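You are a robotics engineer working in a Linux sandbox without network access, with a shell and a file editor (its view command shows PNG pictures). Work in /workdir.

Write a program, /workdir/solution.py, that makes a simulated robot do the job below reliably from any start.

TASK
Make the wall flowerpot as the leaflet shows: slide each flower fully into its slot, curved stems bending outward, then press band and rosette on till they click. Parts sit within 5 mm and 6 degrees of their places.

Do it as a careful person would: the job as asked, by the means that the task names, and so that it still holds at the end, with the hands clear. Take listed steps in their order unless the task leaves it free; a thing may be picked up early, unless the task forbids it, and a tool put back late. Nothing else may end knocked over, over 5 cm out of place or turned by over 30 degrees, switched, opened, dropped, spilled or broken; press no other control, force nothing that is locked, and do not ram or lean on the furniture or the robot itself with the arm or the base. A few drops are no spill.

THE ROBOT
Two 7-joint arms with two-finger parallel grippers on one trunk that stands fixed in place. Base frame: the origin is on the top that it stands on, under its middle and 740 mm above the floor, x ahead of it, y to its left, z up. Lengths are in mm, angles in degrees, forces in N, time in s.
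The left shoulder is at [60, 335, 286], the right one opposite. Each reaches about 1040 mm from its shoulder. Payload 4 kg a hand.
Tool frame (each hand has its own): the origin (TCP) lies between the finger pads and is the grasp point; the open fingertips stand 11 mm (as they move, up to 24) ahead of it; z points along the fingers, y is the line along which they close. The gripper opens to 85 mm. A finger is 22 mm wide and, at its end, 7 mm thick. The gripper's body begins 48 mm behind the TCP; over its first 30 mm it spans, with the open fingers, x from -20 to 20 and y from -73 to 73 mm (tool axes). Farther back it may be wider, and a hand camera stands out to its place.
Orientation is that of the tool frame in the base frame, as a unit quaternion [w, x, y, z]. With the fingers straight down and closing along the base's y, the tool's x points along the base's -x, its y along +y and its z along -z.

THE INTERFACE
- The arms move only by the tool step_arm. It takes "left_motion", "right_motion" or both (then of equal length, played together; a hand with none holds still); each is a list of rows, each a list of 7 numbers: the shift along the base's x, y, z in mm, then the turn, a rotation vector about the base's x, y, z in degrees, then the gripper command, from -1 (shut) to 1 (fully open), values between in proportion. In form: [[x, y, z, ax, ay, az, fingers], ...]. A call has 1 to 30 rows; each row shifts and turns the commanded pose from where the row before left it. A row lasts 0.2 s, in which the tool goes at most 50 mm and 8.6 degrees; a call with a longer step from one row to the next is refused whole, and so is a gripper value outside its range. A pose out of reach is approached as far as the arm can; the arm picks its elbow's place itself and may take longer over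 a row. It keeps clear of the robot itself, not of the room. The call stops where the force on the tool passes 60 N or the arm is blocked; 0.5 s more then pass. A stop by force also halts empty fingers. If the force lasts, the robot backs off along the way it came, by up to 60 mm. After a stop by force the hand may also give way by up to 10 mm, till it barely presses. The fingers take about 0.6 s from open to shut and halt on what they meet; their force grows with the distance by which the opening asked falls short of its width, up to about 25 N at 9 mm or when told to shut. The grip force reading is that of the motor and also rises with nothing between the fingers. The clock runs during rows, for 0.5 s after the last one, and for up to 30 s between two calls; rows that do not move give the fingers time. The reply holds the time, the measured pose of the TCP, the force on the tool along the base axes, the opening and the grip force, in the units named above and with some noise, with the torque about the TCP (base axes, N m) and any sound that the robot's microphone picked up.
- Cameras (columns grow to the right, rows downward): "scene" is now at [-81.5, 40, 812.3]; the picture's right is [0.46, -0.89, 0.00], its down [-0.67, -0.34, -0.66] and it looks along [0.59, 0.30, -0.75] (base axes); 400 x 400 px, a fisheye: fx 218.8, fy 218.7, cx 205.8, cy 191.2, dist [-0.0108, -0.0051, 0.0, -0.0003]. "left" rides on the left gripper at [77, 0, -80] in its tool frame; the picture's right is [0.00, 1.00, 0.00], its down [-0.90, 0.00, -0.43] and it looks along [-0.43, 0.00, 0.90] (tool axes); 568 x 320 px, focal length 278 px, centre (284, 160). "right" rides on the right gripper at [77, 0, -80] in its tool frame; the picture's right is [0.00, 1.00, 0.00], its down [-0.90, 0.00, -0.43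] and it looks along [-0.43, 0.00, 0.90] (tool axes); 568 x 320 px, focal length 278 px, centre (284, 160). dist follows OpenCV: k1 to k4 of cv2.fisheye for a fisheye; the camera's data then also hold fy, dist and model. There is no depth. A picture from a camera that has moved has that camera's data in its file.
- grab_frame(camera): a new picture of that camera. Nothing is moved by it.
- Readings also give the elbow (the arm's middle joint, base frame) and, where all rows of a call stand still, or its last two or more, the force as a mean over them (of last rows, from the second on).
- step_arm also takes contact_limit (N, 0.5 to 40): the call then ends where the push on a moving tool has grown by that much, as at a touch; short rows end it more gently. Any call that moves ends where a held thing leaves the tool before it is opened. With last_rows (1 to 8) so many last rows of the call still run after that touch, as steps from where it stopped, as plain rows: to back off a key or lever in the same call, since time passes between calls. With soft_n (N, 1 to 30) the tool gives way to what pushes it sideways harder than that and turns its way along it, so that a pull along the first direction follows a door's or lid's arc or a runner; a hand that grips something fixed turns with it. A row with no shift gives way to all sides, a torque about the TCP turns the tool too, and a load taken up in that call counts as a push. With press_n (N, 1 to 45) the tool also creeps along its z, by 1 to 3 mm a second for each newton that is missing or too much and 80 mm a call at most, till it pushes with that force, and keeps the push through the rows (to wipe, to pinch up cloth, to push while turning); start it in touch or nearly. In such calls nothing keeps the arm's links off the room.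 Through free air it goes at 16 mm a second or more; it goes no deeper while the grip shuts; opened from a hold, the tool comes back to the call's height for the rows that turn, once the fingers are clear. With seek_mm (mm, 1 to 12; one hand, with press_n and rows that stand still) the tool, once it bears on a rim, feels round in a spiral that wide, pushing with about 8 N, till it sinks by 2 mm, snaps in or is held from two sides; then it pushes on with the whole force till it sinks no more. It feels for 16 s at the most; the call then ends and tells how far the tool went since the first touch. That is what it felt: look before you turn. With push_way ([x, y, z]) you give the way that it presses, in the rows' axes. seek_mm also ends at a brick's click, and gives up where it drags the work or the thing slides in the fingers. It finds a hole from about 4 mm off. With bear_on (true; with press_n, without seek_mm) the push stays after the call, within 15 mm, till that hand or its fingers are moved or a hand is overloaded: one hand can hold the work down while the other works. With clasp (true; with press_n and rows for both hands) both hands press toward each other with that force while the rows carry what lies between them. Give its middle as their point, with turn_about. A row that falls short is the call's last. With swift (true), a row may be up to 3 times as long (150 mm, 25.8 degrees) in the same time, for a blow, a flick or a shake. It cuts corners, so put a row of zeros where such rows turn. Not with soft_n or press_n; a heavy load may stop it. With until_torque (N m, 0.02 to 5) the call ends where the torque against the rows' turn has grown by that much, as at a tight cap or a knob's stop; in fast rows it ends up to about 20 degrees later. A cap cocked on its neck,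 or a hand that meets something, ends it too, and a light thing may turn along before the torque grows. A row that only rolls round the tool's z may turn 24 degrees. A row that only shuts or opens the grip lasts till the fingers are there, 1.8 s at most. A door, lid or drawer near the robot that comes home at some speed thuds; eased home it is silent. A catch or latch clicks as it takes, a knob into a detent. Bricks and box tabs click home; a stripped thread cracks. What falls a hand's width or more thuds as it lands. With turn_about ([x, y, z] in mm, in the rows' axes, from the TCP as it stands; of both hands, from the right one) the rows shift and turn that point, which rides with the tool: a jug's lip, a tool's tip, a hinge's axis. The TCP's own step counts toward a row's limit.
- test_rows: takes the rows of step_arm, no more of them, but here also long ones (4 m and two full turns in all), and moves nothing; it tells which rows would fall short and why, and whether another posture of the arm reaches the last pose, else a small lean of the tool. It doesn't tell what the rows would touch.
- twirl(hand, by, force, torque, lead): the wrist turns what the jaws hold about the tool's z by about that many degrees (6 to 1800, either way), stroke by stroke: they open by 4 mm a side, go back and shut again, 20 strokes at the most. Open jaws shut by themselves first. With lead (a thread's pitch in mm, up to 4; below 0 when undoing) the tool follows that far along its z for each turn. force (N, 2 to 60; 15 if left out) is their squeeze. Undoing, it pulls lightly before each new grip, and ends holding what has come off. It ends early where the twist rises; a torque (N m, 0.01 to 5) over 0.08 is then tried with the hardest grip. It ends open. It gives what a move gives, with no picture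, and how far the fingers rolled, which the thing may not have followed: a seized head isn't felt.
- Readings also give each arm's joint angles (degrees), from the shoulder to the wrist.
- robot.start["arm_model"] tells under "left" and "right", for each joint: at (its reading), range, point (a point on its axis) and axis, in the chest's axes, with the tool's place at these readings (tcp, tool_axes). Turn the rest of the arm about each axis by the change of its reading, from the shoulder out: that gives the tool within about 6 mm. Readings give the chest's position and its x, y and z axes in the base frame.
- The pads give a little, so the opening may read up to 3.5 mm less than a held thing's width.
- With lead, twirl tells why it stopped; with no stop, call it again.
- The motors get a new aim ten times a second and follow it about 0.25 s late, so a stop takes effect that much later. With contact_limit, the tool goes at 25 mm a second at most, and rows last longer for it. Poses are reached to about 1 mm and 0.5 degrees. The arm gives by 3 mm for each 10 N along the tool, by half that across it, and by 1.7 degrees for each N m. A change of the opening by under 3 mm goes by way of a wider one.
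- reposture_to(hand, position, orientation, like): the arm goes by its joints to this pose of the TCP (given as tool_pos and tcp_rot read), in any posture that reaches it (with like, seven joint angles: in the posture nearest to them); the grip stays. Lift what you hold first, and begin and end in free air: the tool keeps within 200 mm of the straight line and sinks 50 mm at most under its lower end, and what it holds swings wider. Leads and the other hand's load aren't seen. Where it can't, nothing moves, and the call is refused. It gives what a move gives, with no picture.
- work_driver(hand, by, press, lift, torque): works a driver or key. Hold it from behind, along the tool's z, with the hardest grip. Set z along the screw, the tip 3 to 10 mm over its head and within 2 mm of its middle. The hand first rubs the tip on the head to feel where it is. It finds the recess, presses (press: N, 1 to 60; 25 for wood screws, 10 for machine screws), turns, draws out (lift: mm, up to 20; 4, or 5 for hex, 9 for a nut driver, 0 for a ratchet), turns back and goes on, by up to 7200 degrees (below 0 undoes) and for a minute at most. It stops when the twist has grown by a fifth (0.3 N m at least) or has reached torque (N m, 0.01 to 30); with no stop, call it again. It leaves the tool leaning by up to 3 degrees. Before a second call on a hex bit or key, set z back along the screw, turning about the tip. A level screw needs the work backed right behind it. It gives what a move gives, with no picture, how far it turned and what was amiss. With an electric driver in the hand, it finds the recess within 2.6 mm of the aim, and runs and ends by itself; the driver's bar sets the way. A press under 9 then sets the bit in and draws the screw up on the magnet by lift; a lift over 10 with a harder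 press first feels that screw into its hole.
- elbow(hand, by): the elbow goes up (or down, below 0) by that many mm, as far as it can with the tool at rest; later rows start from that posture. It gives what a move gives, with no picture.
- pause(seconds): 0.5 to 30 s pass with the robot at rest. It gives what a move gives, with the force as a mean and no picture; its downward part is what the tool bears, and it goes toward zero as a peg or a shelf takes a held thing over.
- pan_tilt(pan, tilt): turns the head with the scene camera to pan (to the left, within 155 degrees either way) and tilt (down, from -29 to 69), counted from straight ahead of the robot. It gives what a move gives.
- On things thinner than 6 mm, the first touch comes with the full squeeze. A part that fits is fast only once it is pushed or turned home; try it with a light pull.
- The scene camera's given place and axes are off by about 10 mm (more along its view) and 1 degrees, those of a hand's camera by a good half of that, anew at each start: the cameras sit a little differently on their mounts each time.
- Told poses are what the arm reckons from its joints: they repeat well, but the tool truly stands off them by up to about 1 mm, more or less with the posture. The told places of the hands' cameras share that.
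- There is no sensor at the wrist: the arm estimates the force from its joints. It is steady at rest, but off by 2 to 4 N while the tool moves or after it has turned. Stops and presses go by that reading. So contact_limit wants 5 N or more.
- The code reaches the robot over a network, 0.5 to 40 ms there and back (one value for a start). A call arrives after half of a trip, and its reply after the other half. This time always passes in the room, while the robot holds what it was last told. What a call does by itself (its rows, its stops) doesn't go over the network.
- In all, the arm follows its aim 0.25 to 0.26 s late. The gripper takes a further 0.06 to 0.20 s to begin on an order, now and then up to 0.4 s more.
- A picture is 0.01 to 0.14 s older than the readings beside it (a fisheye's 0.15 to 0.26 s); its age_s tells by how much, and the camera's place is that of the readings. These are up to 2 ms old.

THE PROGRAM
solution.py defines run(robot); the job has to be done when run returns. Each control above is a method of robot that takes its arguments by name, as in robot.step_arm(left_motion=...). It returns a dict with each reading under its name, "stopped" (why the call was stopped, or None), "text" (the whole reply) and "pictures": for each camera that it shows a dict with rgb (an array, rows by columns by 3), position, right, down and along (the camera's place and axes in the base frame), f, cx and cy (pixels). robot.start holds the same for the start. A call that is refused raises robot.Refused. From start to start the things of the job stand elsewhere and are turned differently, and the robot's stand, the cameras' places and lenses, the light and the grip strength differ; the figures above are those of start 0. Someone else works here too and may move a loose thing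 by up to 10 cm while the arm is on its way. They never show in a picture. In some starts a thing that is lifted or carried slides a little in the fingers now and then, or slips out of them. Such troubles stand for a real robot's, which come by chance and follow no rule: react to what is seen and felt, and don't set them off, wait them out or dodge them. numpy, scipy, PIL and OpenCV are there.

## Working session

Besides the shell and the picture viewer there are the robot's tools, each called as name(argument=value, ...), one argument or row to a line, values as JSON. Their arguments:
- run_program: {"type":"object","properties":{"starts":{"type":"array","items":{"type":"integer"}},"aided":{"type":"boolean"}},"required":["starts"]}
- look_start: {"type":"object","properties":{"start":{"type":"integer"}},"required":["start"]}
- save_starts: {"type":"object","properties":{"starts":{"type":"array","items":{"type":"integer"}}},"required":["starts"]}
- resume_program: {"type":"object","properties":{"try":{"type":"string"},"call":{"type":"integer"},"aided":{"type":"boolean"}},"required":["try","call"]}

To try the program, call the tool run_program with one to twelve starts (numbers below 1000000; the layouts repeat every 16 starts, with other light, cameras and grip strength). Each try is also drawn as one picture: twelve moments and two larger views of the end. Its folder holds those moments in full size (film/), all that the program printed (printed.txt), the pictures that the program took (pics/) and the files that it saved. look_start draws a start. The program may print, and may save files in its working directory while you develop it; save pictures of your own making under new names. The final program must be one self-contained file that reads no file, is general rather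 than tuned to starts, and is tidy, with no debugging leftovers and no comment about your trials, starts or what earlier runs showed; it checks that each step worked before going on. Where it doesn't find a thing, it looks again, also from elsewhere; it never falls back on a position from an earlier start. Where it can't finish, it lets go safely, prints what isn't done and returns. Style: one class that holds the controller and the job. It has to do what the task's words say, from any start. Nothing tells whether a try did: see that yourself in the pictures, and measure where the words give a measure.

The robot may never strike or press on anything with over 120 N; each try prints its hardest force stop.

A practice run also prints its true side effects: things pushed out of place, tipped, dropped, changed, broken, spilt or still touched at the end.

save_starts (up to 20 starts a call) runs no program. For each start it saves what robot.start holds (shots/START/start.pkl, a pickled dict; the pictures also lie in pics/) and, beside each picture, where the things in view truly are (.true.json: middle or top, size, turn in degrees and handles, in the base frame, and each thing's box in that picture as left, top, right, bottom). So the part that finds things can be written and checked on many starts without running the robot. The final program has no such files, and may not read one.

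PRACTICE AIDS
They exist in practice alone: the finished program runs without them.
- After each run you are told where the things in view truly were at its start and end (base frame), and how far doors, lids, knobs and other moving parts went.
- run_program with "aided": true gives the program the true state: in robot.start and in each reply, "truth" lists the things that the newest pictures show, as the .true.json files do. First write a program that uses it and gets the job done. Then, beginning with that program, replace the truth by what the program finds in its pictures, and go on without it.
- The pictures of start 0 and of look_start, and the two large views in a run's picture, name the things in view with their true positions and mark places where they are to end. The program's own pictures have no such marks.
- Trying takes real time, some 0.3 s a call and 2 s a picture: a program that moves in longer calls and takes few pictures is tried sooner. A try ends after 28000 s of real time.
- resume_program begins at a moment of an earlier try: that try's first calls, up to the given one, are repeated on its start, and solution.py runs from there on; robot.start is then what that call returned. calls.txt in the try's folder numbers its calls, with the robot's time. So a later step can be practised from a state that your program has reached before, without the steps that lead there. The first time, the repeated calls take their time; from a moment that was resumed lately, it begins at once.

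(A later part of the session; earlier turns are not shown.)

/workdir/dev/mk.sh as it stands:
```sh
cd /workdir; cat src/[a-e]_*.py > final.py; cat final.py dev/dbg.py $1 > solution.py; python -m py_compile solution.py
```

```bash
cd /workdir && cat src/e_job.py
```

```text
# ---------------------------------------------------------------- the job

ORDER = list(PARTS)
SURVEYS = ({"left": (160, 480, 800), "right": (-480, -160, 160)}, {"left": (0, 320, 640), "right": (-640, -320, 0)})
NUDGES = ((0, 0), (-1.5, 0), (1.5, 0), (-1, 1.8), (-1, -1.8), (-3, 0))
MOST_STEPS, MOST_MISSES = 120, 10
PROPPED = 12  # about how high a part lies that leans on another
GIVE = 0.3  # mm by which the arm yields to each newton along the tool


class Florist:
    """Drives the robot through the leaflet's steps, looking before and after each of them.

    A step that goes wrong raises InterruptedError: the hands let go, and the job is planned anew from
    what is seen then. LookupError means that a part, or a way to go on, can't be found.
    """

    def __init__(self, robot):
        self.robot, self.state = robot, robot.start
        self.stance = {hand: stance_of(*self.tool(hand)) for hand in SIDE}
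        self.fingers = dict.fromkeys(SIDE, 1.0)
        self.mounts = {hand: np.zeros(6) for hand in SIDE}
        self.table = self.site = self.load = None
        self.poses = {}
        self.entered, self.clicked, self.doubtful, self.strays = set(), set(), set(), set()
        self.misses, self.straightened = dict.fromkeys(PARTS, 0), dict.fromkeys(SLOTS, 0)
        self.seat = None
        self.snapped = self.reviewed = False

    # ------------------------------------------------------------ moving

    def tool(self, hand):
        w, x, y, z = self.state[hand + "_tcp_rot"]
        return np.array(self.state[hand + "_tool_pos"], float), Rotation.from_quat([x, y, z, w]).as_matrix()

    def command(self, hand, stance, control, /, **arguments):
        """Makes a call that takes a hand to a stance; tells whether it ran to its end."""
        self.state = control(**arguments)
        self.snapped |= any(sound in self.state.get("heard", "") for sound in ("snap", "click"))
        elsewhere = self.state["stopped"] or "press_n" in arguments
        self.stance[hand] = stance_of(*self.tool(hand)) if elsewhere else np.array(stance)
        if self.load and self.load["hand"] == hand:
            self.poses[self.load["name"]] = compose(self.stance[hand][:3], self.load["in_hand"])
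        return not self.state["stopped"]

    def reposture(self, hand, stance):
        """Goes to a stance by the joints, in the planned posture; tells whether the hand got there."""
        x, y, z, w = Rotation.from_matrix(tool_axes(stance)).as_quat().tolist()
        try:
            self.command(hand, stance, self.robot.reposture_to, hand=hand, position=position(stance).tolist(),
                         orientation=[w, x, y, z], like=np.clip(posture(hand, stance)[0], -174, 174).tolist())
        except self.robot.Refused:
            if near(self.stance[hand], stance, 150, 60):
                self.move(hand, stance)
        return np.linalg.norm(self.tool(hand)[0] - position(stance)) < 6

    def swing(self, hand, stance):
        """Goes to a stance, high above the table if it is far; later plans avoid one that can't be reached."""
        via = stance
        if not near(self.stance[hand], stance, 160, 65):
            self.lift(hand, AIRWAY)
            via = aloft(stance)
        if not (self.reposture(hand, via) and (via[3] == stance[3] or self.move(hand, stance))):
            self.stance[hand] = stance_of(*self.tool(hand))
            if self.load and "held thing" in (self.state["stopped"] or ""):
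                raise InterruptedError(f"the {self.load['name']} has slipped out of the fingers")
            if self.table:
                self.table["barred"][hand].append(stance)
            raise InterruptedError(f"the {hand} hand did not get to its place")

    def move(self, hand, stance, step=30, **options):
        """Goes straight to a stance."""
        shift = position(stance) - position(self.stance[hand])
        turn = Rotation.from_matrix(tool_axes(stance) @ tool_axes(self.stance[hand]).T).as_rotvec(degrees=True)
        count = min(30, int(max(np.linalg.norm(shift) / step, np.linalg.norm(turn) / 5)) + 1)
        rows = [[*(shift / count).tolist(), *(turn / count).tolist(), self.fingers[hand]]] * count
        return self.command(hand, stance, self.robot.step_arm, **{hand + "_motion": rows}, **options)

    def stay(self, hand, rows=1, **options):
        self.command(hand, self.stance[hand], self.robot.step_arm,
                     **{hand + "_motion": [[0] * 6 + [self.fingers[hand]]] * rows}, **options)

    def set_fingers(self, hand, opening):
        order = float(np.clip(opening / 42.5 - 1, -1, 1))
        if order != self.fingers[hand]:
            self.fingers[hand] = order
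            self.stay(hand)

    def lift(self, hand, height, step=30):
        """Goes straight up to a height, also if the move is cut short as the fingers come off something."""
        for _ in range(4):
            if self.stance[hand][3] < height - 2:
                self.move(hand, raised(self.stance[hand], height - self.stance[hand][3]), step)

    def rise(self, hand):
        """Takes a hand that is low up above all parts."""
        if self.stance[hand][3] < 80:
            self.lift(hand, self.stance[hand][3] + HOVER)

    def lower(self, hand, height):
        """Goes straight down; tells whether the hand got near that height before it met something."""
        for _ in range(2):
            if self.stance[hand][3] > height + 6:
                self.move(hand, raised(self.stance[hand], height - self.stance[hand][3]), contact_limit=8)
        return self.stance[hand][3] <= height + 6

    def is_resting(self, hand):
        return np.allclose(self.stance[hand], rest(hand))

    def retire(self, hand):
        self.rise(hand)
        if not self.is_resting(hand):
            self.swing(hand, rest(hand))

    def hands(self):
        """Both hands, the one that is out at work first."""
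        return sorted(SIDE, key=self.is_resting)

    # ------------------------------------------------------------ what is where

    def offset(self, name):
        """A flower's tip along and across its slot from where it belongs, and its turn."""
        return relative(in_lane(self.poses["pot"], name, self.seat or SEATED), self.poses[name])

    def error(self, name):
        """How far a flower's tip or its middle is from its place."""
        along, across, turn = self.offset(name)
        return np.hypot(max(along, 0), max(abs(across), abs(across + 120 * np.radians(turn))))

    def sticks_in_pot(self, name):
        """Whether a flower has its tip in its slot. One that overlaps the pot and wasn't slid in lies on top of it."""
        along, across, turn = self.offset(name)
        return (name in self.entered and -30 < along < mouth_radius(name, 0) - SEATED - 5
                and abs(across) < 25 and abs(turn) < 15)

    def is_lined_up(self, name, spare=0):
        """Whether a flower sticks in its slot or lies before it in its lane."""
        along, across, turn = self.offset(name)
        gap = SEATED + along - mouth_radius(name, 6)
        return self.sticks_in_pot(name) or max(-gap - 10 * (name in self.entered), gap - 25, abs(across) - 9,
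                                               abs(turn) - 6) < spare

    def touched_by(self, name):
        others = {other: pose for other, pose in self.poses.items() if other != name}
        return in_the_way(placed(PARTS[name]["body"], self.poses[name]), others, 5)

    def level(self, name):
        """About the height at which a part lies. A stray, one that left the fingers on its way, may lie on others."""
        if name not in self.strays:
            return PLATE if name in self.clicked else 0
        middle = placed([BALANCE.get(name, (0, 0))], self.poses[name])
        if name != "pot" and depth_in(placed(POT_OUTLINE, self.poses["pot"]), middle)[0] > 0:
            return PLATE
        return PROPPED if self.touched_by(name) else 0

    def riders(self):
        """The parts that stick in the pot or sit on it."""
        return list(filter(self.sticks_in_pot, SLOTS)) + sorted(self.clicked)

    def record(self, name, pose):
        """Takes note of where a part lies; what rides on the pot goes with it."""
        if name == "pot":
            for rider in self.riders():
                self.poses[rider] = compose(pose, relative(self.poses["pot"], self.poses[rider]))
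            self.reviewed &= near(pose, self.poses["pot"], 4, 2)
        heading = self.poses[name][2]
        self.poses[name] = np.r_[pose[:2], wrap(heading + wrap(pose[2] - heading, PERIOD.get(name, 360)))]

    # ------------------------------------------------------------ seeing

    def shoot(self, hand):
        other = OTHER_HAND[hand]
        own_links = arm_balls(hand, self.stance[hand])[-LINK_BALLS // 2:]
        return {"hand": hand, "picture": self.robot.grab_frame(camera=hand)["pictures"][hand],
                "tool": self.tool(hand), "opening": self.state[hand + "_opening"],
                "robot": np.vstack([COLUMN_BALLS, own_links, arm_balls(other, self.stance[other])])}

    def look(self, hand):
        return make_view(self.shoot(hand), self.mounts[hand])

    def look_from(self, hand, stance):
        self.swing(hand, stance)
        self.set_fingers(hand, 85)
        return self.look(hand)

    def sight(self, view, name):
        """Fits a part near where it is believed to be; tells whether it is there."""
        if name == "pot":
            covers = [solid(other, self.poses[other], PLATE) for other in self.clicked]
        else:
            covers = [solid("pot", self.poses["pot"])] if name in SLOTS and name not in self.strays else []
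        fit = follow(hiding(view, covers), name, self.poses[name], self.level(name))
        if is_sound(fit):
            self.record(name, fit["pose"])
        return is_sound(fit)

    def sight_stray(self, view, name):
        """Fits a part that has come down anywhere near where it was last held; tells whether it is there."""
        last = self.poses[name]
        others = [(other, self.poses[other], self.level(other)) for other in ORDER if other != name]
        self.poses[name] = rummage(view, name, last, others)
        seen = self.sight(view, name) and self.sight(view, name)
        if not seen:
            self.poses[name] = last
        return seen

    def notice(self, view, wanted):
        """Takes note of loose parts that have moved; tells whether the wanted one is in view."""
        found = False
        for name, fit in detect(view, ORDER).items():
            if name == wanted and fit["seen"] > 0.7 and fit["score"] > LEAST_SCORE.get(name, 0.65):
                self.record(name, fit["pose"])
                found = True
            elif (fit["seen"] > 0.9 and fit["score"] > 0.85 and name not in self.riders()
                  and 12 < np.hypot(*(fit["pose"] - self.poses[name])[:2]) < 200):
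                self.record(name, fit["pose"])
        return found

    def inspect(self, hand, name, towards, height):
        """Looks at a part from above, from the posture nearest to a stance; tells whether it was seen."""
        middle = placed([PARTS[name]["body"].mean(0)], self.poses[name])[0]
        stances = viewpoints(middle, towards[2] + np.arange(0, 360, 20), (15, 0, 30, -15), height)
        stances = stances[attainable(self.table, hand, stances)]
        if not len(stances):
            return False
        self.retire(OTHER_HAND[hand])
        turn = np.abs(posture(hand, stances)[0][:, 6] - posture(hand, towards)[0][6])
        view = self.look_from(hand, stances[(turn + 2 * np.abs(stances[:, 4] - 15)).argmin()])
        seen = self.sight_stray(view, name) if name in self.strays else self.sight(view, name)
        if self.notice(view, None if seen else name):
            self.sight(view, name)
            return True
        return seen

    def find(self, hand, name, towards):
        """Finds a part again: where it was, then from higher up and other sides, then all over the table."""
        looks = ((hand, 0, 260), (hand, 90, 380), (OTHER_HAND[hand], 0, 320), (hand, -90, 320))
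        if not (any(self.inspect(looker, name, towards + (0, 0, turn, 0, 0), height) for looker, turn, height in looks)
                or any(self.notice(make_view(shot, self.mounts[shot["hand"]]), name)
                       for stops in SURVEYS for shot in self.scan(stops))):
            raise LookupError(f"the {name} is nowhere to be seen")
        self.doubtful.discard(name)
        if not self.level(name):
            self.strays.discard(name)

    def scan(self, stops, hands=SIDE):
        """Yields pictures from high up that together cover the table."""
        for hand in hands:
            self.retire(OTHER_HAND[hand])
            self.set_fingers(hand, 85)
            yield from self.tour(hand, [np.array([370, y, 180, 420, 5.0]) for y in stops[hand]])

    def tour(self, hand, stances):
        """Yields a picture from each of the stances that the hand gets to."""
        for stance in stances:
            with suppress(InterruptedError):
                self.swing(hand, stance)
                yield self.shoot(hand)

    def sightings(self, shots):
        views = [make_view(shot, self.mounts[shot["hand"]]) for shot in shots]
        return [(view, name, fit) for view in views for name, fit in detect(view, ORDER).items()
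                if fit["seen"] > 0.6 and fit["score"] > LEAST_SCORE.get(name, 0.65)]

    def survey(self):
        """Calibrates both hand cameras, finds all parts and charts the table."""
        high, close = [], []
        for hand in SIDE:
            high += self.scan(SURVEYS[0], [hand])
            close += self.tour(hand, ring_of_views(hand, self.sightings(high)))
        for _ in range(2):
            sightings = self.sightings(high + close)
            self.mounts = calibrate([s for s in sightings if s[1] != "rosette" and s[2]["score"] > 0.7], self.mounts)
        self.poses = best_poses(self.sightings(high + close))
        if len(self.poses) < len(PARTS):
            high += self.scan(SURVEYS[1])
            self.poses = best_poses(self.sightings(high + close))
        if len(self.poses) < len(PARTS):
            raise LookupError("not found: " + ", ".join(name for name in ORDER if name not in self.poses))
        self.table = chart_table([make_view(shot, self.mounts[shot["hand"]]) for shot in high], self.poses)

    def review(self):
        """Measures the pot and all that rides on it, as the mean of views from different sides."""
        pot, riders = self.poses["pot"], self.riders()
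        pots, places = [], {name: [] for name in riders}
        for hand, turn in product(self.hands(), (0, 180, 90, -90)):
            if len(pots) >= 2 and all(places.values()):
                break
            stances = viewpoints(in_lane(pot, "yellow aster", 160), pot[2] + turn + np.array([0, 20, -20]),
                                 (15, 0, 30), 330)
            stances = stances[attainable(self.table, hand, stances)]
            if len(stances):
< truncated lines 295-343 >
...tate[hand + "_opening"] + 10 * self.is_pinching(hand)))
        self.rise(hand)
        self.set_fingers(hand, 85)

    def let_go(self):
        """Sets down what is still held, and takes both hands clear of the parts."""
        if self.load:
            self.misses[self.load["name"]] += 1
            self.strays |= {self.load["name"]} - self.entered
            if self.is_pinching(self.load["hand"]):
                self.lower(self.load["hand"], self.load["grip"]["stance"][3] + 0.5)
            self.release()
        for hand in SIDE:
            self.rise(hand)
            self.set_fingers(hand, 85)
        for hand in SIDE:
            if not any(map(self.is_resting, SIDE)):
                with suppress(InterruptedError):
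                    self.retire(hand)

    def carry(self, name, plan):
        """Picks a part up and takes it along the planned way; tells whether it still lay where that starts."""
        hand, planned = plan["hand"], self.poses[name]
        self.find(hand, name, plan["way"][0])
        if not near(self.poses[name], planned, 12, 8):
            return False
        self.retire(OTHER_HAND[hand])
        self.take(hand, name, plan["grip"])
        self.entered.discard(name)
        self.go_along(hand, plan["way"])
        return True

    def go_along(self, hand, way):
        """Lifts the held part and takes it along a way."""
        self.lift(hand, way[0, 3], 12)
        self.check_load()
        for start, end in zip(way, way[1:]):
            count = int(np.ceil(max(np.hypot(*(end - start)[:2]) / 130, abs(wrap(end[2] - start[2])) / 45)))
            for stance in between(start, end, np.arange(1, count + 1) / max(count, 1)):
                self.swing(hand, stance)
                self.check_load()

    def take_back(self, plan, reason):
        self.go_along(plan["hand"], plan["way"][::-1])
        self.doubtful |= set(in_the_way(placed(PARTS[self.load["name"]]["body"], plan["goal"]), self.poses, 110))
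        raise InterruptedError(reason)

    def put_down(self, name, plan):
        """Sets the held part down; if something lies under it, takes it back to where it came from."""
        hand = plan["hand"]
        if not self.lower(hand, plan["grip"]["stance"][3] + 0.5) and name not in self.strays:
            self.take_back(plan, f"there is something under the {name}")
        self.release()
        self.find(hand, name, self.stance[hand])

    def hold_down(self, hand, name, hold, force):
        """Presses a part down with the tips of the shut fingers and keeps it so."""
        pose, hold = self.poses[name], raised(hold, self.level(name))
        view = self.look_from(hand, raised(stance_at(pose, hold), HOVER))
        if not (self.sight(view, name) and near(self.poses[name], pose, 8, 10)):
            raise InterruptedError(f"the {name} is no longer where it was")
        stance, above = stance_at(self.poses[name], hold), 22 if "rosette" in self.clicked else 6
        self.set_fingers(hand, 0)
        self.move(hand, raised(stance, above + 8))
        self.move(hand, raised(stance, -2), 2, contact_limit=6)
        self.stay(hand, 6, press_n=force, push_way=[0, 0, -1], bear_on=True)
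        if not -6 < self.stance[hand][3] - stance[3] < above:
            raise InterruptedError(f"the fingertips do not rest on the {name}")

    def drag(self, name):
        """Draws a part that no grip can take anywhere a little way along the table."""
        plan = self.planned(plan_drag, name)
        if plan is None:
            raise LookupError(f"there is no way to move the {name}")
        hand = plan["hand"]
        self.misses[name] += 1
        self.doubtful.add(name)
        self.retire(OTHER_HAND[hand])
        self.hold_down(hand, name, plan["hold"], 6)
        shift = (plan["goal"] - self.poses[name])[:2]
        self.move(hand, self.stance[hand] + (*shift, 0, 0, 0), 6, press_n=6, push_way=[0, 0, -1])
        self.rise(hand)
        self.record(name, plan["goal"])

    def watch_lane(self, name, plan):
        """Measures the pot and the flower in its lane, and checks that both are as the plan expects."""
        pot = self.poses["pot"]
        view = self.look_from(plan["hand"], plan["view"])
        if not (self.sight(view, "pot") and self.sight(view, name) and near(self.poses["pot"], pot, 10, 5)
                and self.is_lined_up(name, 3)):
            raise InterruptedError(f"the {name} is not in line with its slot")

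    def push(self, hand, name, grip, short):
        """Grips a flower that lies in its lane, turns it into line and slides it to some way short of its seat."""
        travel = max(self.offset(name)[0] - short, 0)
        self.take(hand, name, grip)
        self.entered.add(name)
        start = (self.seat or SEATED) + self.offset(name)[0]
        in_line, goal = (raised(stance_at(in_lane(self.poses["pot"], name, r), grip["stance"]), 0.3)
                         for r in (start, start - travel))
        self.move(hand, in_line, 3)
        self.move(hand, goal, 0.7, contact_limit=9)
        self.release()

    def slide_in(self, name):
        """One hand holds the pot down while the other slides the flower along the table into its slot.

        The first flower is pushed home hard, and shows where the pictures put the end of a slot. The others
        go only just that far, as pushing the pot away would unseat those before them.
        """
        pot = self.poses["pot"]
        plan = self.planned(plan_slide, pot, name) or self.planned(plan_slide, pot, name, False)
        if plan is None:
            raise LookupError(f"the hands can't get at the slot of the {name}")
        hand, holder = plan["hand"], OTHER_HAND[plan["hand"]]
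        short = max(mouth_radius(name, 14) + 14 - plan["shank"]["at"] - SEATED, 4)
        self.reviewed = False
        self.doubtful |= {"pot", name}
        self.retire(holder)
        self.watch_lane(name, plan)
        if plan["hold"] is not None:
            self.hold_down(holder, "pot", plan["hold"], 12)
            self.watch_lane(name, plan)
        if self.offset(name)[0] > short + 15:
            self.push(hand, name, plan["shank"], short)
            self.watch_lane(name, plan)
        self.push(hand, name, plan["neck"], -1.3 if self.seat else -4)
        self.watch_lane(name, plan)
        if not self.seat and self.offset(name)[0] < 2:
            self.seat = SEATED + min(self.offset(name)[0] + 0.3, 0.5)
        self.retire(holder)
        self.doubtful -= {"pot", name}

    def straighten(self, name):
        """Turns a flower that is in its slot into line, stopping short of where it would push the pot away."""
        self.straightened[name] += 1
        ways = self.planned(grips_for, name, NECK_GRIPS)
        if ways:
            hand, grip, _ = ways[0]
            self.reviewed = False
            self.retire(OTHER_HAND[hand])
            self.set_fingers(hand, 85)
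            self.push(hand, name, grip, 0.8)
            self.doubtful.discard(name)

    def aim_at_pegs(self, name, plan):
        """Looks at the held part and at the pot below it; gives the stance that puts it on its pegs."""
        hand, grip = plan["hand"], plan["grip"]["stance"]
        self.lift(hand, grip[3] + PLATE + HOVER)
        self.check_load()
        view, now = make_view(dict(self.shoot(hand), robot=[]), self.mounts[hand]), stance_of(*self.tool(hand))
        fit = follow(view, name, self.poses[name], now[3] - grip[3])
        if not (is_sound(fit) and self.sight(hiding(view, [solid(name, fit["pose"], now[3] - grip[3])]), "pot")
                and near(self.goal(name), plan["goal"], 20, 10)):
            self.take_back(plan, f"the {name} is not above its pegs")
        in_hand = self.load["in_hand"]
        slip = (relative(now, fit["pose"]) - in_hand)[:2]
        if np.hypot(*slip) > 4.5 + self.misses[name]:
            self.take_back(plan, f"the {name} has slid in the fingers")
        in_hand[:2] += 0.6 * slip
        return raised(stance_at(self.goal(name), np.r_[relative(in_hand, (0, 0, 0)), grip[3:]]), PLATE)

    def snug_up(self, hand, stance):
        """By the part just pressed on, draws the pot against the flowers, so that no slack is left in the slots."""
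        slack = np.clip(np.mean([self.offset(name)[0] for name in SLOTS]) + 1, 0, 4)
        shift = placed([(slack, 0)], (0, 0, self.poses["pot"][2]))[0]
        eased = raised(self.stance[hand], GIVE * max(self.state[hand + "_wrist_force"][2], 0))
        self.move(hand, eased, 2)
        self.move(hand, np.r_[stance[:2] + shift, eased[2:]], 0.7, contact_limit=12)

    def press_on(self, name, plan):
        """Sets the band or the rosette, held above the pot, on its pegs and presses till it clicks."""
        hand = plan["hand"]
        self.snapped = self.reviewed = False
        for nudge in NUDGES:
            stance = self.aim_at_pegs(name, plan)
            stance[:2] = placed([nudge], stance[:3])[0]
            self.move(hand, raised(stance, 14))
            self.move(hand, stance, 1, contact_limit=8)
            self.stay(hand, 8, press_n=12, push_way=[0, 0, -1])
            if not self.snapped and self.stance[hand][3] < stance[3] + 4:
                self.stay(hand, 8, press_n=30, push_way=[0, 0, -1])
            if self.snapped:
                self.clicked.add(name)
                self.snug_up(hand, stance)
                self.release()
                self.doubtful.discard(name)
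                return
        self.take_back(plan, f"the {name} does not go onto its pegs")

    # ------------------------------------------------------------ the steps

    def planned(self, planner, *arguments):
        """What a planner finds with the usual margins or, failing that, with narrower ones."""
        for leeway in (0, 5, 10):
            plan = planner(dict(self.table, leeway=leeway), *arguments)
            if plan is not None:
                return plan
        return None

    def goal(self, name):
        """Where a part is to be carried."""
        return set_down_at(self.poses["pot"] if self.is_in("pot") else self.site, name)

    def is_in(self, name):
        if name == "pot":
            return near(self.poses["pot"], self.site, 8, 3) or bool(self.riders())
        return self.is_lined_up(name) and self.offset(name)[0] < 4 if name in SLOTS else name in self.clicked

    def is_crooked(self, name):
        return self.straightened[name] < 5 and self.error(name) > 2.6 + 0.2 * self.straightened[name]

    def ways_to_take(self, name):
        """The grips for a part that leave the other parts alone, if there are any; after misses, others first."""
        ways = (self.planned(grips_for, name, GRIPS) or self.planned(grips_for, name, NECK_GRIPS)
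                or self.planned(grips_for, name, SHANK_GRIPS) or [])
        ways = [way for way in ways if not way[2]] or ways
        skipped = self.misses[name] // 2 % max(len(ways), 1)
        return ways[skipped:] + ways[:skipped]

    def put_aside(self, name, keep_clear=()):
        """Moves a part to a spot that no step before its own needs, and from which a hand can bring it on."""
        pot = self.poses["pot"] if self.is_in("pot") else self.site
        reserved = [work_zone(pot, step) for step in ORDER[:ORDER.index(name)]] + list(keep_clear)
        plan = self.planned(plan_parking, name, reserved, self.goal(name), self.ways_to_take(name))
        if plan is None:
            self.drag(name)
        elif self.carry(name, plan):
            self.put_down(name, plan)

    def lift_off(self, name):
        """Takes a stray part off those that it has fallen on."""
        below = self.touched_by(name)
        self.put_aside(name)
        self.doubtful.update(below, ["pot"])

    def bring(self, name):
        """Does the next thing that the step with this part needs."""
        loose = {other: self.poses[other] for other in ORDER[1:] if other != name and other not in self.riders()}
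        blocking = (in_the_way(work_zone(self.site, name), loose, 8, with_finger_room) if name == "pot"
                    else in_the_way(work_zone(self.poses["pot"], name), loose, 8))
        if blocking and name not in ON_PEGS:
            return self.put_aside(blocking[0])
        if name in SLOTS and self.is_lined_up(name):
            return self.slide_in(name)
        if support(self.table, name, self.goal(name)) < 0:
            raise LookupError(f"the {name} would fall off the table")
        ways = self.ways_to_take(name)
        for other in ways[0][2] if ways else ():
            if other in loose and any(not way[2] for way in self.ways_to_take(other)):
                return self.put_aside(other, [placed(ways[0][1]["footprint"], self.poses[name])])
        plan = self.planned(plan_carry, name, self.poses[name], self.goal(name), ways)
        if plan is None:
            return self.put_aside(name)
        if self.carry(name, plan):
            self.press_on(name, plan) if name in ON_PEGS else self.put_down(name, plan)

    def advance(self):
        """Does what is due next; tells whether there was anything left to do."""
        missing = [name for name in ORDER if not self.is_in(name)]
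        crooked = [name for name in SLOTS if self.is_crooked(name)]
        if self.doubtful:
            hand = self.hands()[0]
            self.find(hand, min(self.doubtful, key=ORDER.index), self.stance[hand])
        elif self.strays:
            self.lift_off(min(self.strays))
        elif missing and missing[0] not in ON_PEGS:
            self.bring(missing[0])
        elif not self.reviewed:
            self.review()
        elif crooked:
            for name in crooked:
                self.straighten(name)
        elif missing:
            self.bring(missing[0])
        else:
            return False
        return True

    def work(self):
        for _ in range(MOST_STEPS):
            try:
                if not self.advance():
                    return
            except InterruptedError as setback:
                print("Setback:", setback)
                self.let_go()
                self.doubtful.add("pot")
            if max(self.misses.values()) >= MOST_MISSES:
                raise LookupError("the same part fails time and again")

    def build(self):
        try:
            self.survey()
            self.site = self.planned(choose_site)
            if self.site is None:
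                raise LookupError("there is no room to build")
            self.work()
        except (LookupError, InterruptedError, self.robot.Refused) as trouble:
            print("Stopped:", trouble)
        self.let_go()
        for hand in self.hands():
            with suppress(InterruptedError):
                self.retire(hand)
        undone = [name for name in ORDER[1:]
                  if self.site is None or not self.is_in(name) or (name in SLOTS and self.error(name) > 5)]
        print("Not done: " + ", ".join(undone) if undone else "The flowerpot is finished.")


def run(robot):
    Florist(robot).build()
```

```bash
cd /workdir && sh dev/mk.sh && cp final.py solution.py && cp final.py dev/v054.py && cmp final.py solution.py && grep -n "truth\|open(\|imwrite\|pickle" solution.py | head
```

```text
(no output)
```

run_program(
  starts=[232,233,234,235,236,237,238,239],
)

```text
start 232: the program ran to its end; ended at 1394 s after 673 calls; force stops 0; side effects: none; picture: runs/054_start232/film.png
truly, at the start (base frame, mm): slotted flowerpot middle [190.0, 640.0, 19.0], turned 24.0 degrees; aster stem middle [372.0, 617.0, 11.0], turned 173.0 degrees; tulip stem middle [235.0, 181.0, 11.0], turned 103.0 degrees; aster stem middle [272.0, 916.0, 11.0], turned 83.0 degrees; tulip stem middle [258.0, 790.0, 11.0], turned 93.0 degrees; aster stem middle [358.0, 384.0, 11.0], turned 63.0 degrees; scalloped rim band middle [150.0, 20.0, 6.0], turned -61.0 degrees; foam rosette middle [177.0, 388.0, 8.0], turned -70.0 degrees; leaflet middle [-109.0, 597.0, 133.0], turned 93.0 degrees; folded white t-shirt middle [301.0, -225.0, 30.0], turned 91.0 degrees; folded blue t-shirt middle [306.0, -219.0, 10.0], turned 89.0 degrees
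truly, at the end (base frame, mm): slotted flowerpot middle [348.0, 262.0, 19.0], turned 150.0 degrees; aster stem middle [415.0, 145.0, 11.0], turned -178.0 degrees; tulip stem middle [352.0, 130.0, 11.0], turned 165.0 degrees; aster stem middle [285.0, 152.0, 11.0], turned 150.0 degrees; tulip stem middle [230.0, 202.0, 11.0], turned 134.0 degrees; aster stem middle [210.0, 264.0, 11.0], turned 117.0 degrees; scalloped rim band middle [331.0, 234.0, 35.0], turned 150.0 degrees; foam rosette middle [357.0, 278.0, 37.0], turned 150.0 degrees
Setback: the left tulip is no longer where it was
The flowerpot is finished.

start 233: the program ran to its end; ended at 1140 s after 582 calls; force stops 0; side effects: none; picture: runs/054_start233/film.png
truly, at the start (base frame, mm): slotted flowerpot middle [320.0, 559.0, 19.0], turned 55.0 degrees; aster stem middle [262.0, 737.0, 11.0], turned 90.0 degrees; tulip stem middle [276.0, 256.0, 11.0], turned 88.0 degrees; aster stem middle [193.0, 989.0, 11.0], turned 84.0 degrees; tulip stem middle [218.0, 864.0, 11.0], turned 89.0 degrees; aster stem middle [265.0, 347.0, 11.0], turned -89.0 degrees; scalloped rim band middle [319.0, 97.0, 6.0], turned 145.0 degrees; folded white t-shirt middle [301.0, -125.0, 30.0], turned 91.0 degrees; folded blue t-shirt middle [306.0, -119.0, 10.0], turned 89.0 degrees
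truly, at the end (base frame, mm): slotted flowerpot middle [187.0, 506.0, 19.0], turned -21.0 degrees; aster stem middle [103.0, 612.0, 11.0], turned 10.0 degrees; tulip stem middle [160.0, 636.0, 11.0], turned -5.0 degrees; aster stem middle [234.0, 627.0, 11.0], turned -21.0 degrees; tulip stem middle [294.0, 586.0, 11.0], turned -37.0 degrees; aster stem middle [323.0, 528.0, 11.0], turned -53.0 degrees; scalloped rim band middle [199.0, 537.0, 35.0], turned -21.0 degrees; foam rosette middle [181.0, 489.0, 37.0], turned 15.0 degrees; leaflet middle [-69.0, 665.0, 133.0], turned 99.0 degrees
Setback: the pot has slipped out of the fingers
Setback: the pot has slipped out of the fingers
Setback: the pot has slipped out of the fingers
The flowerpot is finished.

start 234: the program ran to its end; ended at 2025 s after 1045 calls; force stops 0; side effects: none; picture: runs/054_start234/film.png
truly, at the start (base frame, mm): slotted flowerpot middle [314.0, 205.0, 19.0], turned 14.0 degrees; aster stem middle [256.0, 350.0, 11.0], turned 90.0 degrees; tulip stem middle [267.0, -159.0, 11.0], turned 97.0 degrees; aster stem middle [258.0, 555.0, 11.0], turned 92.0 degrees; tulip stem middle [273.0, 451.0, 11.0], turned 97.0 degrees; aster stem middle [278.0, -22.0, 11.0], turned 101.0 degrees; scalloped rim band middle [248.0, -309.0, 6.0], turned 150.0 degrees; foam rosette middle [104.0, 209.0, 8.0], turned -71.0 degrees
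truly, at the end (base frame, mm): slotted flowerpot middle [191.0, 258.0, 19.0], turned -88.0 degrees; aster stem middle [254.0, 377.0, 11.0], turned -56.0 degrees; tulip stem middle [300.0, 332.0, 11.0], turned -72.0 degrees; aster stem middle [317.0, 261.0, 11.0], turned -88.0 degrees; tulip stem middle [304.0, 188.0, 11.0], turned -105.0 degrees; aster stem middle [261.0, 141.0, 11.0], turned -120.0 degrees; scalloped rim band middle [224.0, 259.0, 35.0], turned -88.0 degrees; foam rosette middle [173.0, 257.0, 37.0], turned -89.0 degrees; folded white t-shirt middle [301.0, -525.0, 30.0], turned 91.0 degrees; folded blue t-shirt middle [306.0, -519.0, 10.0], turned 89.0 degrees
The flowerpot is finished.

start 235: the program ran to its end; ended at 1013 s after 497 calls; force stops 0; side effects: none; picture: runs/054_start235/film.png
truly, at the start (base frame, mm): slotted flowerpot middle [267.0, 359.0, 19.0], turned 175.0 degrees; aster stem middle [297.0, 560.0, 11.0], turned 107.0 degrees; tulip stem middle [127.0, 140.0, 11.0], turned 96.0 degrees; aster stem middle [243.0, 810.0, 11.0], turned 77.0 degrees; tulip stem middle [107.0, 611.0, 11.0], turned 168.0 degrees; aster stem middle [249.0, 234.0, 11.0], turned 94.0 degrees; scalloped rim band middle [278.0, -22.0, 6.0], turned 99.0 degrees; foam rosette middle [136.0, -15.0, 8.0], turned -121.0 degrees; folded white t-shirt middle [251.0, -275.0, 30.0], turned 91.0 degrees; folded blue t-shirt middle [256.0, -269.0, 10.0], turned 89.0 degrees
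truly, at the end (base frame, mm): slotted flowerpot middle [207.0, 554.0, 19.0], turned 6.0 degrees; aster stem middle [83.0, 606.0, 11.0], turned 40.0 degrees; tulip stem middle [123.0, 656.0, 11.0], turned 23.0 degrees; aster stem middle [193.0, 680.0, 11.0], turned 6.0 degrees; tulip stem middle [267.0, 672.0, 11.0], turned -10.0 degrees; aster stem middle [318.0, 633.0, 11.0], turned -26.0 degrees; scalloped rim band middle [204.0, 587.0, 35.0], turned 6.0 degrees; foam rosette middle [209.0, 536.0, 37.0], turned -30.0 degrees
The flowerpot is finished.

start 236: the program ran to its end; ended at 1007 s after 501 calls; force stops 0; side effects: none; picture: runs/054_start236/film.png
truly, at the start (base frame, mm): slotted flowerpot middle [302.0, 321.0, 19.0], turned -92.0 degrees; aster stem middle [146.0, 515.0, 11.0], turned 99.0 degrees; tulip stem middle [228.0, -6.0, 11.0], turned 88.0 degrees; aster stem middle [118.0, 732.0, 11.0], turned 89.0 degrees; tulip stem middle [260.0, 638.0, 11.0], turned 85.0 degrees; aster stem middle [137.0, 123.0, 11.0], turned 70.0 degrees; scalloped rim band middle [254.0, -155.0, 6.0], turned -135.0 degrees; foam rosette middle [155.0, 287.0, 8.0], turned -21.0 degrees
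truly, at the end (base frame, mm): slotted flowerpot middle [310.0, 233.0, 19.0], turned 149.0 degrees; aster stem middle [378.0, 116.0, 11.0], turned -177.0 degrees; tulip stem middle [315.0, 101.0, 11.0], turned 166.0 degrees; aster stem middle [245.0, 124.0, 11.0], turned 149.0 degrees; tulip stem middle [191.0, 175.0, 11.0], turned 133.0 degrees; aster stem middle [173.0, 237.0, 11.0], turned 116.0 degrees; scalloped rim band middle [293.0, 204.0, 35.0], turned 149.0 degrees; foam rosette middle [319.0, 248.0, 37.0], turned -138.0 degrees; folded white t-shirt middle [251.0, -375.0, 30.0], turned 91.0 degrees; folded blue t-shirt middle [256.0, -369.0, 10.0], turned 89.0 degrees
Setback: the yellow aster is no longer where it was
The flowerpot is finished.

start 237: the program ran to its end; ended at 877 s after 438 calls; force stops 0; side effects: none; picture: runs/054_start237/film.png
truly, at the start (base frame, mm): slotted flowerpot middle [298.0, 605.0, 19.0], turned -10.0 degrees; aster stem middle [273.0, 753.0, 11.0], turned 78.0 degrees; tulip stem middle [284.0, 252.0, 11.0], turned 95.0 degrees; aster stem middle [323.0, 1015.0, 11.0], turned 98.0 degrees; tulip stem middle [239.0, 886.0, 11.0], turned 77.0 degrees; aster stem middle [242.0, 397.0, 11.0], turned 105.0 degrees; scalloped rim band middle [379.0, 103.0, 6.0], turned 116.0 degrees; foam rosette middle [387.0, 384.0, 8.0], turned 112.0 degrees; folded white t-shirt middle [301.0, -125.0, 30.0], turned 91.0 degrees; folded blue t-shirt middle [306.0, -119.0, 10.0], turned 89.0 degrees
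truly, at the end (base frame, mm): slotted flowerpot middle [206.0, 529.0, 19.0], turned -14.0 degrees; aster stem middle [109.0, 623.0, 11.0], turned 18.0 degrees; tulip stem middle [165.0, 655.0, 11.0], turned 1.0 degrees; aster stem middle [238.0, 652.0, 11.0], turned -15.0 degrees; tulip stem middle [303.0, 619.0, 11.0], turned -31.0 degrees; aster stem middle [338.0, 564.0, 11.0], turned -47.0 degrees; scalloped rim band middle [214.0, 561.0, 35.0], turned -14.0 degrees; foam rosette middle [202.0, 512.0, 37.0], turned 166.0 degrees; leaflet middle [-62.0, 638.0, 133.0], turned 109.0 degrees
The flowerpot is finished.

start 238: the program ran to its end; ended at 978 s after 502 calls; force stops 0; side effects: none; picture: runs/054_start238/film.png
truly, at the start (base frame, mm): slotted flowerpot middle [233.0, 456.0, 19.0], turned -87.0 degrees; aster stem middle [390.0, 532.0, 11.0], turned 165.0 degrees; tulip stem middle [134.0, 154.0, 11.0], turned 67.0 degrees; aster stem middle [185.0, 906.0, 11.0], turned 69.0 degrees; tulip stem middle [209.0, 731.0, 11.0], turned 68.0 degrees; aster stem middle [290.0, 302.0, 11.0], turned 90.0 degrees; scalloped rim band middle [296.0, -9.0, 6.0], turned 151.0 degrees; foam rosette middle [374.0, 193.0, 8.0], turned 165.0 degrees; folded white t-shirt middle [301.0, -225.0, 30.0], turned 91.0 degrees; folded blue t-shirt middle [306.0, -219.0, 10.0], turned 89.0 degrees
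truly, at the end (base frame, mm): slotted flowerpot middle [193.0, 507.0, 19.0], turned -24.0 degrees; aster stem middle [111.0, 616.0, 11.0], turned 9.0 degrees; tulip stem middle [172.0, 638.0, 11.0], turned -8.0 degrees; aster stem middle [244.0, 624.0, 11.0], turned -24.0 degrees; tulip stem middle [304.0, 580.0, 11.0], turned -40.0 degrees; aster stem middle [329.0, 520.0, 11.0], turned -57.0 degrees; scalloped rim band middle [206.0, 537.0, 35.0], turned -24.0 degrees; foam rosette middle [186.0, 491.0, 37.0], turned -131.0 degrees; leaflet middle [-79.0, 646.0, 133.0], turned 86.0 degrees
The flowerpot is finished.

start 239: the program ran to its end; ended at 999 s after 508 calls; force stops 0; side effects: none; picture: runs/054_start239/film.png
truly, at the start (base frame, mm): slotted flowerpot middle [284.0, 580.0, 19.0], turned -113.0 degrees; aster stem middle [280.0, 776.0, 11.0], turned 92.0 degrees; tulip stem middle [232.0, 237.0, 11.0], turned 92.0 degrees; aster stem middle [269.0, 979.0, 11.0], turned 69.0 degrees; tulip stem middle [254.0, 861.0, 11.0], turned 88.0 degrees; aster stem middle [311.0, 324.0, 11.0], turned 89.0 degrees; scalloped rim band middle [336.0, 144.0, 6.0], turned 179.0 degrees; foam rosette middle [376.0, 422.0, 8.0], turned 24.0 degrees; folded white t-shirt middle [301.0, -125.0, 30.0], turned 91.0 degrees; folded blue t-shirt middle [306.0, -119.0, 10.0], turned 89.0 degrees
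truly, at the end (base frame, mm): slotted flowerpot middle [178.0, 510.0, 19.0], turned -45.0 degrees; aster stem middle [142.0, 640.0, 11.0], turned -12.0 degrees; tulip stem middle [207.0, 639.0, 11.0], turned -29.0 degrees; aster stem middle [269.0, 599.0, 11.0], turned -46.0 degrees; tulip stem middle [308.0, 537.0, 11.0], turned -61.0 degrees; aster stem middle [310.0, 473.0, 11.0], turned -78.0 degrees; scalloped rim band middle [202.0, 533.0, 35.0], turned -45.0 degrees; foam rosette middle [166.0, 498.0, 37.0], turned 63.0 degrees; leaflet middle [-23.0, 706.0, 133.0], turned 79.0 degrees
Setback: the left tulip is not between the fingers
The flowerpot is finished.
```

```bash
cd /workdir && cmp final.py solution.py && cat dev/ends.py && python dev/ends.py <<'EOF'
232: 348 262 150; 415 145 -178; 352 130 165; 285 152 150; 230 202 134; 210 264 117; 331 234 150; 357 278 150
233: 187 506 -21; 103 612 10; 160 636 -5; 234 627 -21; 294 586 -37; 323 528 -53; 199 537 -21; 181 489 15
234: 191 258 -88; 254 377 -56; 300 332 -72; 317 261 -88; 304 188 -105; 261 141 -120; 224 259 -88; 173 257 -89
235: 207 554 6; 83 606 40; 123 656 23; 193 680 6; 267 672 -10; 318 633 -26; 204 587 6; 209 536 -30
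236: 310 233 149; 378 116 -177; 315 101 166; 245 124 149; 191 175 133; 173 237 116; 293 204 149; 319 248 -138
237: 206 529 -14; 109 623 18; 165 655 1; 238 652 -15; 303 619 -31; 338 564 -47; 214 561 -14; 202 512 166
238: 193 507 -24; 111 616 9; 172 638 -8; 244 624 -24; 304 580 -40; 329 520 -57; 206 537 -24; 186 491 -131
239: 178 510 -45; 142 640 -12; 207 639 -29; 269 599 -46; 308 537 -61; 310 473 -78; 202 533 -45; 166 498 63
EOF
```

```text
exec(open('/workdir/dev/t.py').read())
MID={'yellow aster':(125,0),'left tulip':(121.5,19.3),'right tulip':(121.5,-19.1),'left aster':(106.5,26.5),'right aster':(107,-27.5)}
KEYS=['flowerpot','redB','tulA','yel','tulB','redA','band','rosette']
for line in sys.stdin:
    if not line.strip(): continue
    s,rest=line.split(':'); P=[[float(v) for v in p.split()] for p in rest.split(';')]
    T={NAME[k]:compose(p,(*TIPB.get(k,(0,0)),90)) for k,p in zip(KEYS,P)}
    d,a,tip=[],[],[]
    for n in SLOTS:
        r=relative(compose(in_lane(T['pot'],n,SEATED),(*MID[n],0)),compose(T[n],(*MID[n],0))); d.append(np.hypot(*r[:2])); a.append(abs(r[2]))
        tip.append(relative(in_lane(T['pot'],n,SEATED),T[n])[0])
    for n in ON_PEGS:
        r=relative(compose(T['pot'],ON_PEGS[n]),T[n]); d.append(np.hypot(*r[:2])); a.append(abs(wrap(r[2],PERIOD.get(n,360))))
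    print(s,'worst %.1f mm %.0f deg; tips short by at most %.1f;'%(max(d),max(a),max(tip)),np.round(d,1))
232 worst 3.0 mm 1 deg; tips short by at most 2.3; [0.5 3.  1.  0.8 2.9 0.8 0.4]
233 worst 3.3 mm 1 deg; tips short by at most 3.3; [3.3 1.5 2.8 1.9 2.8 0.3 0.5]
234 worst 2.5 mm 1 deg; tips short by at most 1.2; [1.5 2.  2.5 0.2 2.  0.2 0.4]
235 worst 2.7 mm 2 deg; tips short by at most 0.9; [0.8 1.3 1.  2.7 1.  0.5 0.2]
236 worst 2.6 mm 2 deg; tips short by at most 1.7; [0.6 0.7 1.  2.6 1.9 0.7 0.5]
237 worst 2.5 mm 1 deg; tips short by at most 1.3; [1.4 2.5 1.1 0.8 2.2 0.  0.6]
238 worst 2.8 mm 1 deg; tips short by at most 1.6; [1.5 1.2 1.6 2.8 1.3 0.4 0.5]
239 worst 1.9 mm 1 deg; tips short by at most 1.7; [1.6 1.8 1.6 1.  1.9 0.7 1. ]
```

View /workdir/runs/054_start233/film.png

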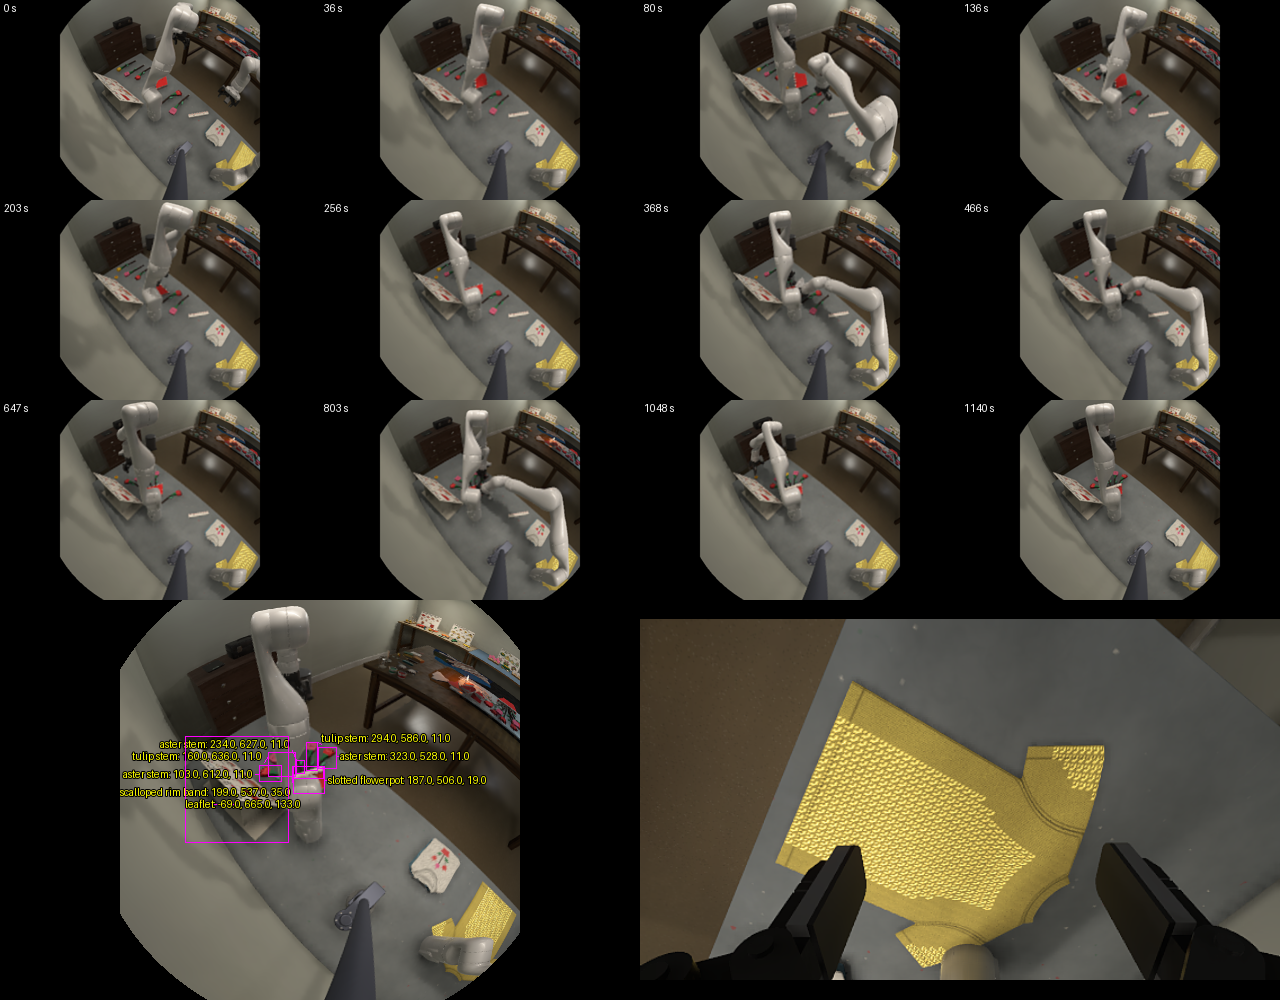

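```bash
cd /workdir && ls runs/054_start233 && wc -l runs/054_start233/calls.txt && sed -n 1,140p runs/054_start233/calls.txt | cut -c1-220
```

```text
calls.txt
film
film.png
pics
printed.txt
solution.py
582 runs/054_start233/calls.txt
1 7.3 s reposture_to
2 13.7 s reposture_to
3 13.7 s grab_frame
4 21.1 s reposture_to
5 21.1 s grab_frame
6 24.7 s reposture_to
7 24.8 s grab_frame
8 36.1 s reposture_to
9 36.2 s grab_frame
10 41.2 s reposture_to
11 41.2 s grab_frame
12 47.7 s reposture_to
13 47.7 s grab_frame
14 52.8 s reposture_to
15 52.8 s grab_frame
16 60.9 s reposture_to
17 64.9 s reposture_to
18 64.9 s grab_frame
19 72.7 s reposture_to
20 72.7 s grab_frame
21 76.1 s reposture_to
22 76.1 s grab_frame
23 79.9 s reposture_to
24 79.9 s grab_frame
25 84.5 s reposture_to
26 84.5 s grab_frame
27 88.4 s reposture_to
28 88.5 s grab_frame
29 92.8 s reposture_to
30 92.8 s grab_frame
31 120.6 s reposture_to
32 126.7 s reposture_to
33 126.7 s grab_frame
34 128.7 s reposture_to
35 128.7 s grab_frame
36 130.2 s step_arm
37 131.2 s step_arm
38 132.7 s step_arm
39 133.8 s step_arm
40 135.6 s step_arm
41 137.0 s reposture_to
42 138.4 s reposture_to
43 139.7 s reposture_to
44 141.2 s reposture_to
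45 144.3 s step_arm
46 145.2 s step_arm
47 146.3 s step_arm
48 147.4 s step_arm
49 149.3 s reposture_to
50 149.3 s grab_frame
51 161.2 s reposture_to
52 161.3 s grab_frame
53 162.8 s reposture_to
54 162.8 s grab_frame
55 164.1 s step_arm
56 165.0 s step_arm
57 166.6 s step_arm
58 167.7 s step_arm
59 169.4 s step_arm
60 172.4 s reposture_to
61 173.5 s step_arm
62 174.9 s step_arm
63 176.5 s reposture_to
64 176.6 s grab_frame
65 178.8 s reposture_to
66 178.8 s grab_frame
67 180.4 s reposture_to
68 180.5 s grab_frame
69 181.8 s step_arm
70 182.8 s step_arm
71 184.3 s step_arm
72 185.4 s step_arm
73 187.1 s step_arm
74 189.6 s reposture_to
75 192.2 s reposture_to
76 194.9 s reposture_to
77 197.6 s reposture_to
78 200.1 s reposture_to
79 201.2 s step_arm
80 202.6 s step_arm
81 204.4 s reposture_to
82 204.5 s grab_frame
83 212.9 s reposture_to
84 213.0 s grab_frame
85 215.2 s reposture_to
86 215.2 s grab_frame
87 216.6 s step_arm
88 217.5 s step_arm
89 219.1 s step_arm
90 220.2 s step_arm
91 221.9 s step_arm
92 223.0 s step_arm
93 224.4 s step_arm
94 226.3 s reposture_to
95 226.3 s grab_frame
96 228.4 s reposture_to
97 228.4 s grab_frame
98 230.7 s reposture_to
99 230.7 s grab_frame
100 232.1 s step_arm
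101 233.0 s step_arm
102 234.6 s step_arm
103 235.7 s step_arm
104 237.4 s step_arm
105 239.7 s reposture_to
106 241.9 s reposture_to
107 245.0 s step_arm
108 246.2 s step_arm
109 247.3 s step_arm
110 248.6 s step_arm
111 249.8 s reposture_to
112 249.9 s grab_frame
113 254.3 s reposture_to
114 254.3 s grab_frame
115 256.4 s reposture_to
116 256.4 s grab_frame
117 257.6 s step_arm
118 258.6 s step_arm
119 260.1 s step_arm
120 261.2 s step_arm
121 262.9 s step_arm
122 265.2 s reposture_to
123 267.5 s reposture_to
124 270.0 s reposture_to
125 273.1 s step_arm
126 274.0 s step_arm
127 275.1 s step_arm
128 276.5 s step_arm
129 278.1 s reposture_to
130 278.1 s grab_frame
131 290.7 s reposture_to
132 290.8 s grab_frame
133 292.4 s reposture_to
134 292.4 s grab_frame
135 293.8 s step_arm
136 294.7 s step_arm
137 296.3 s step_arm
138 297.4 s step_arm
139 299.1 s step_arm
140 301.4 s reposture_to
```

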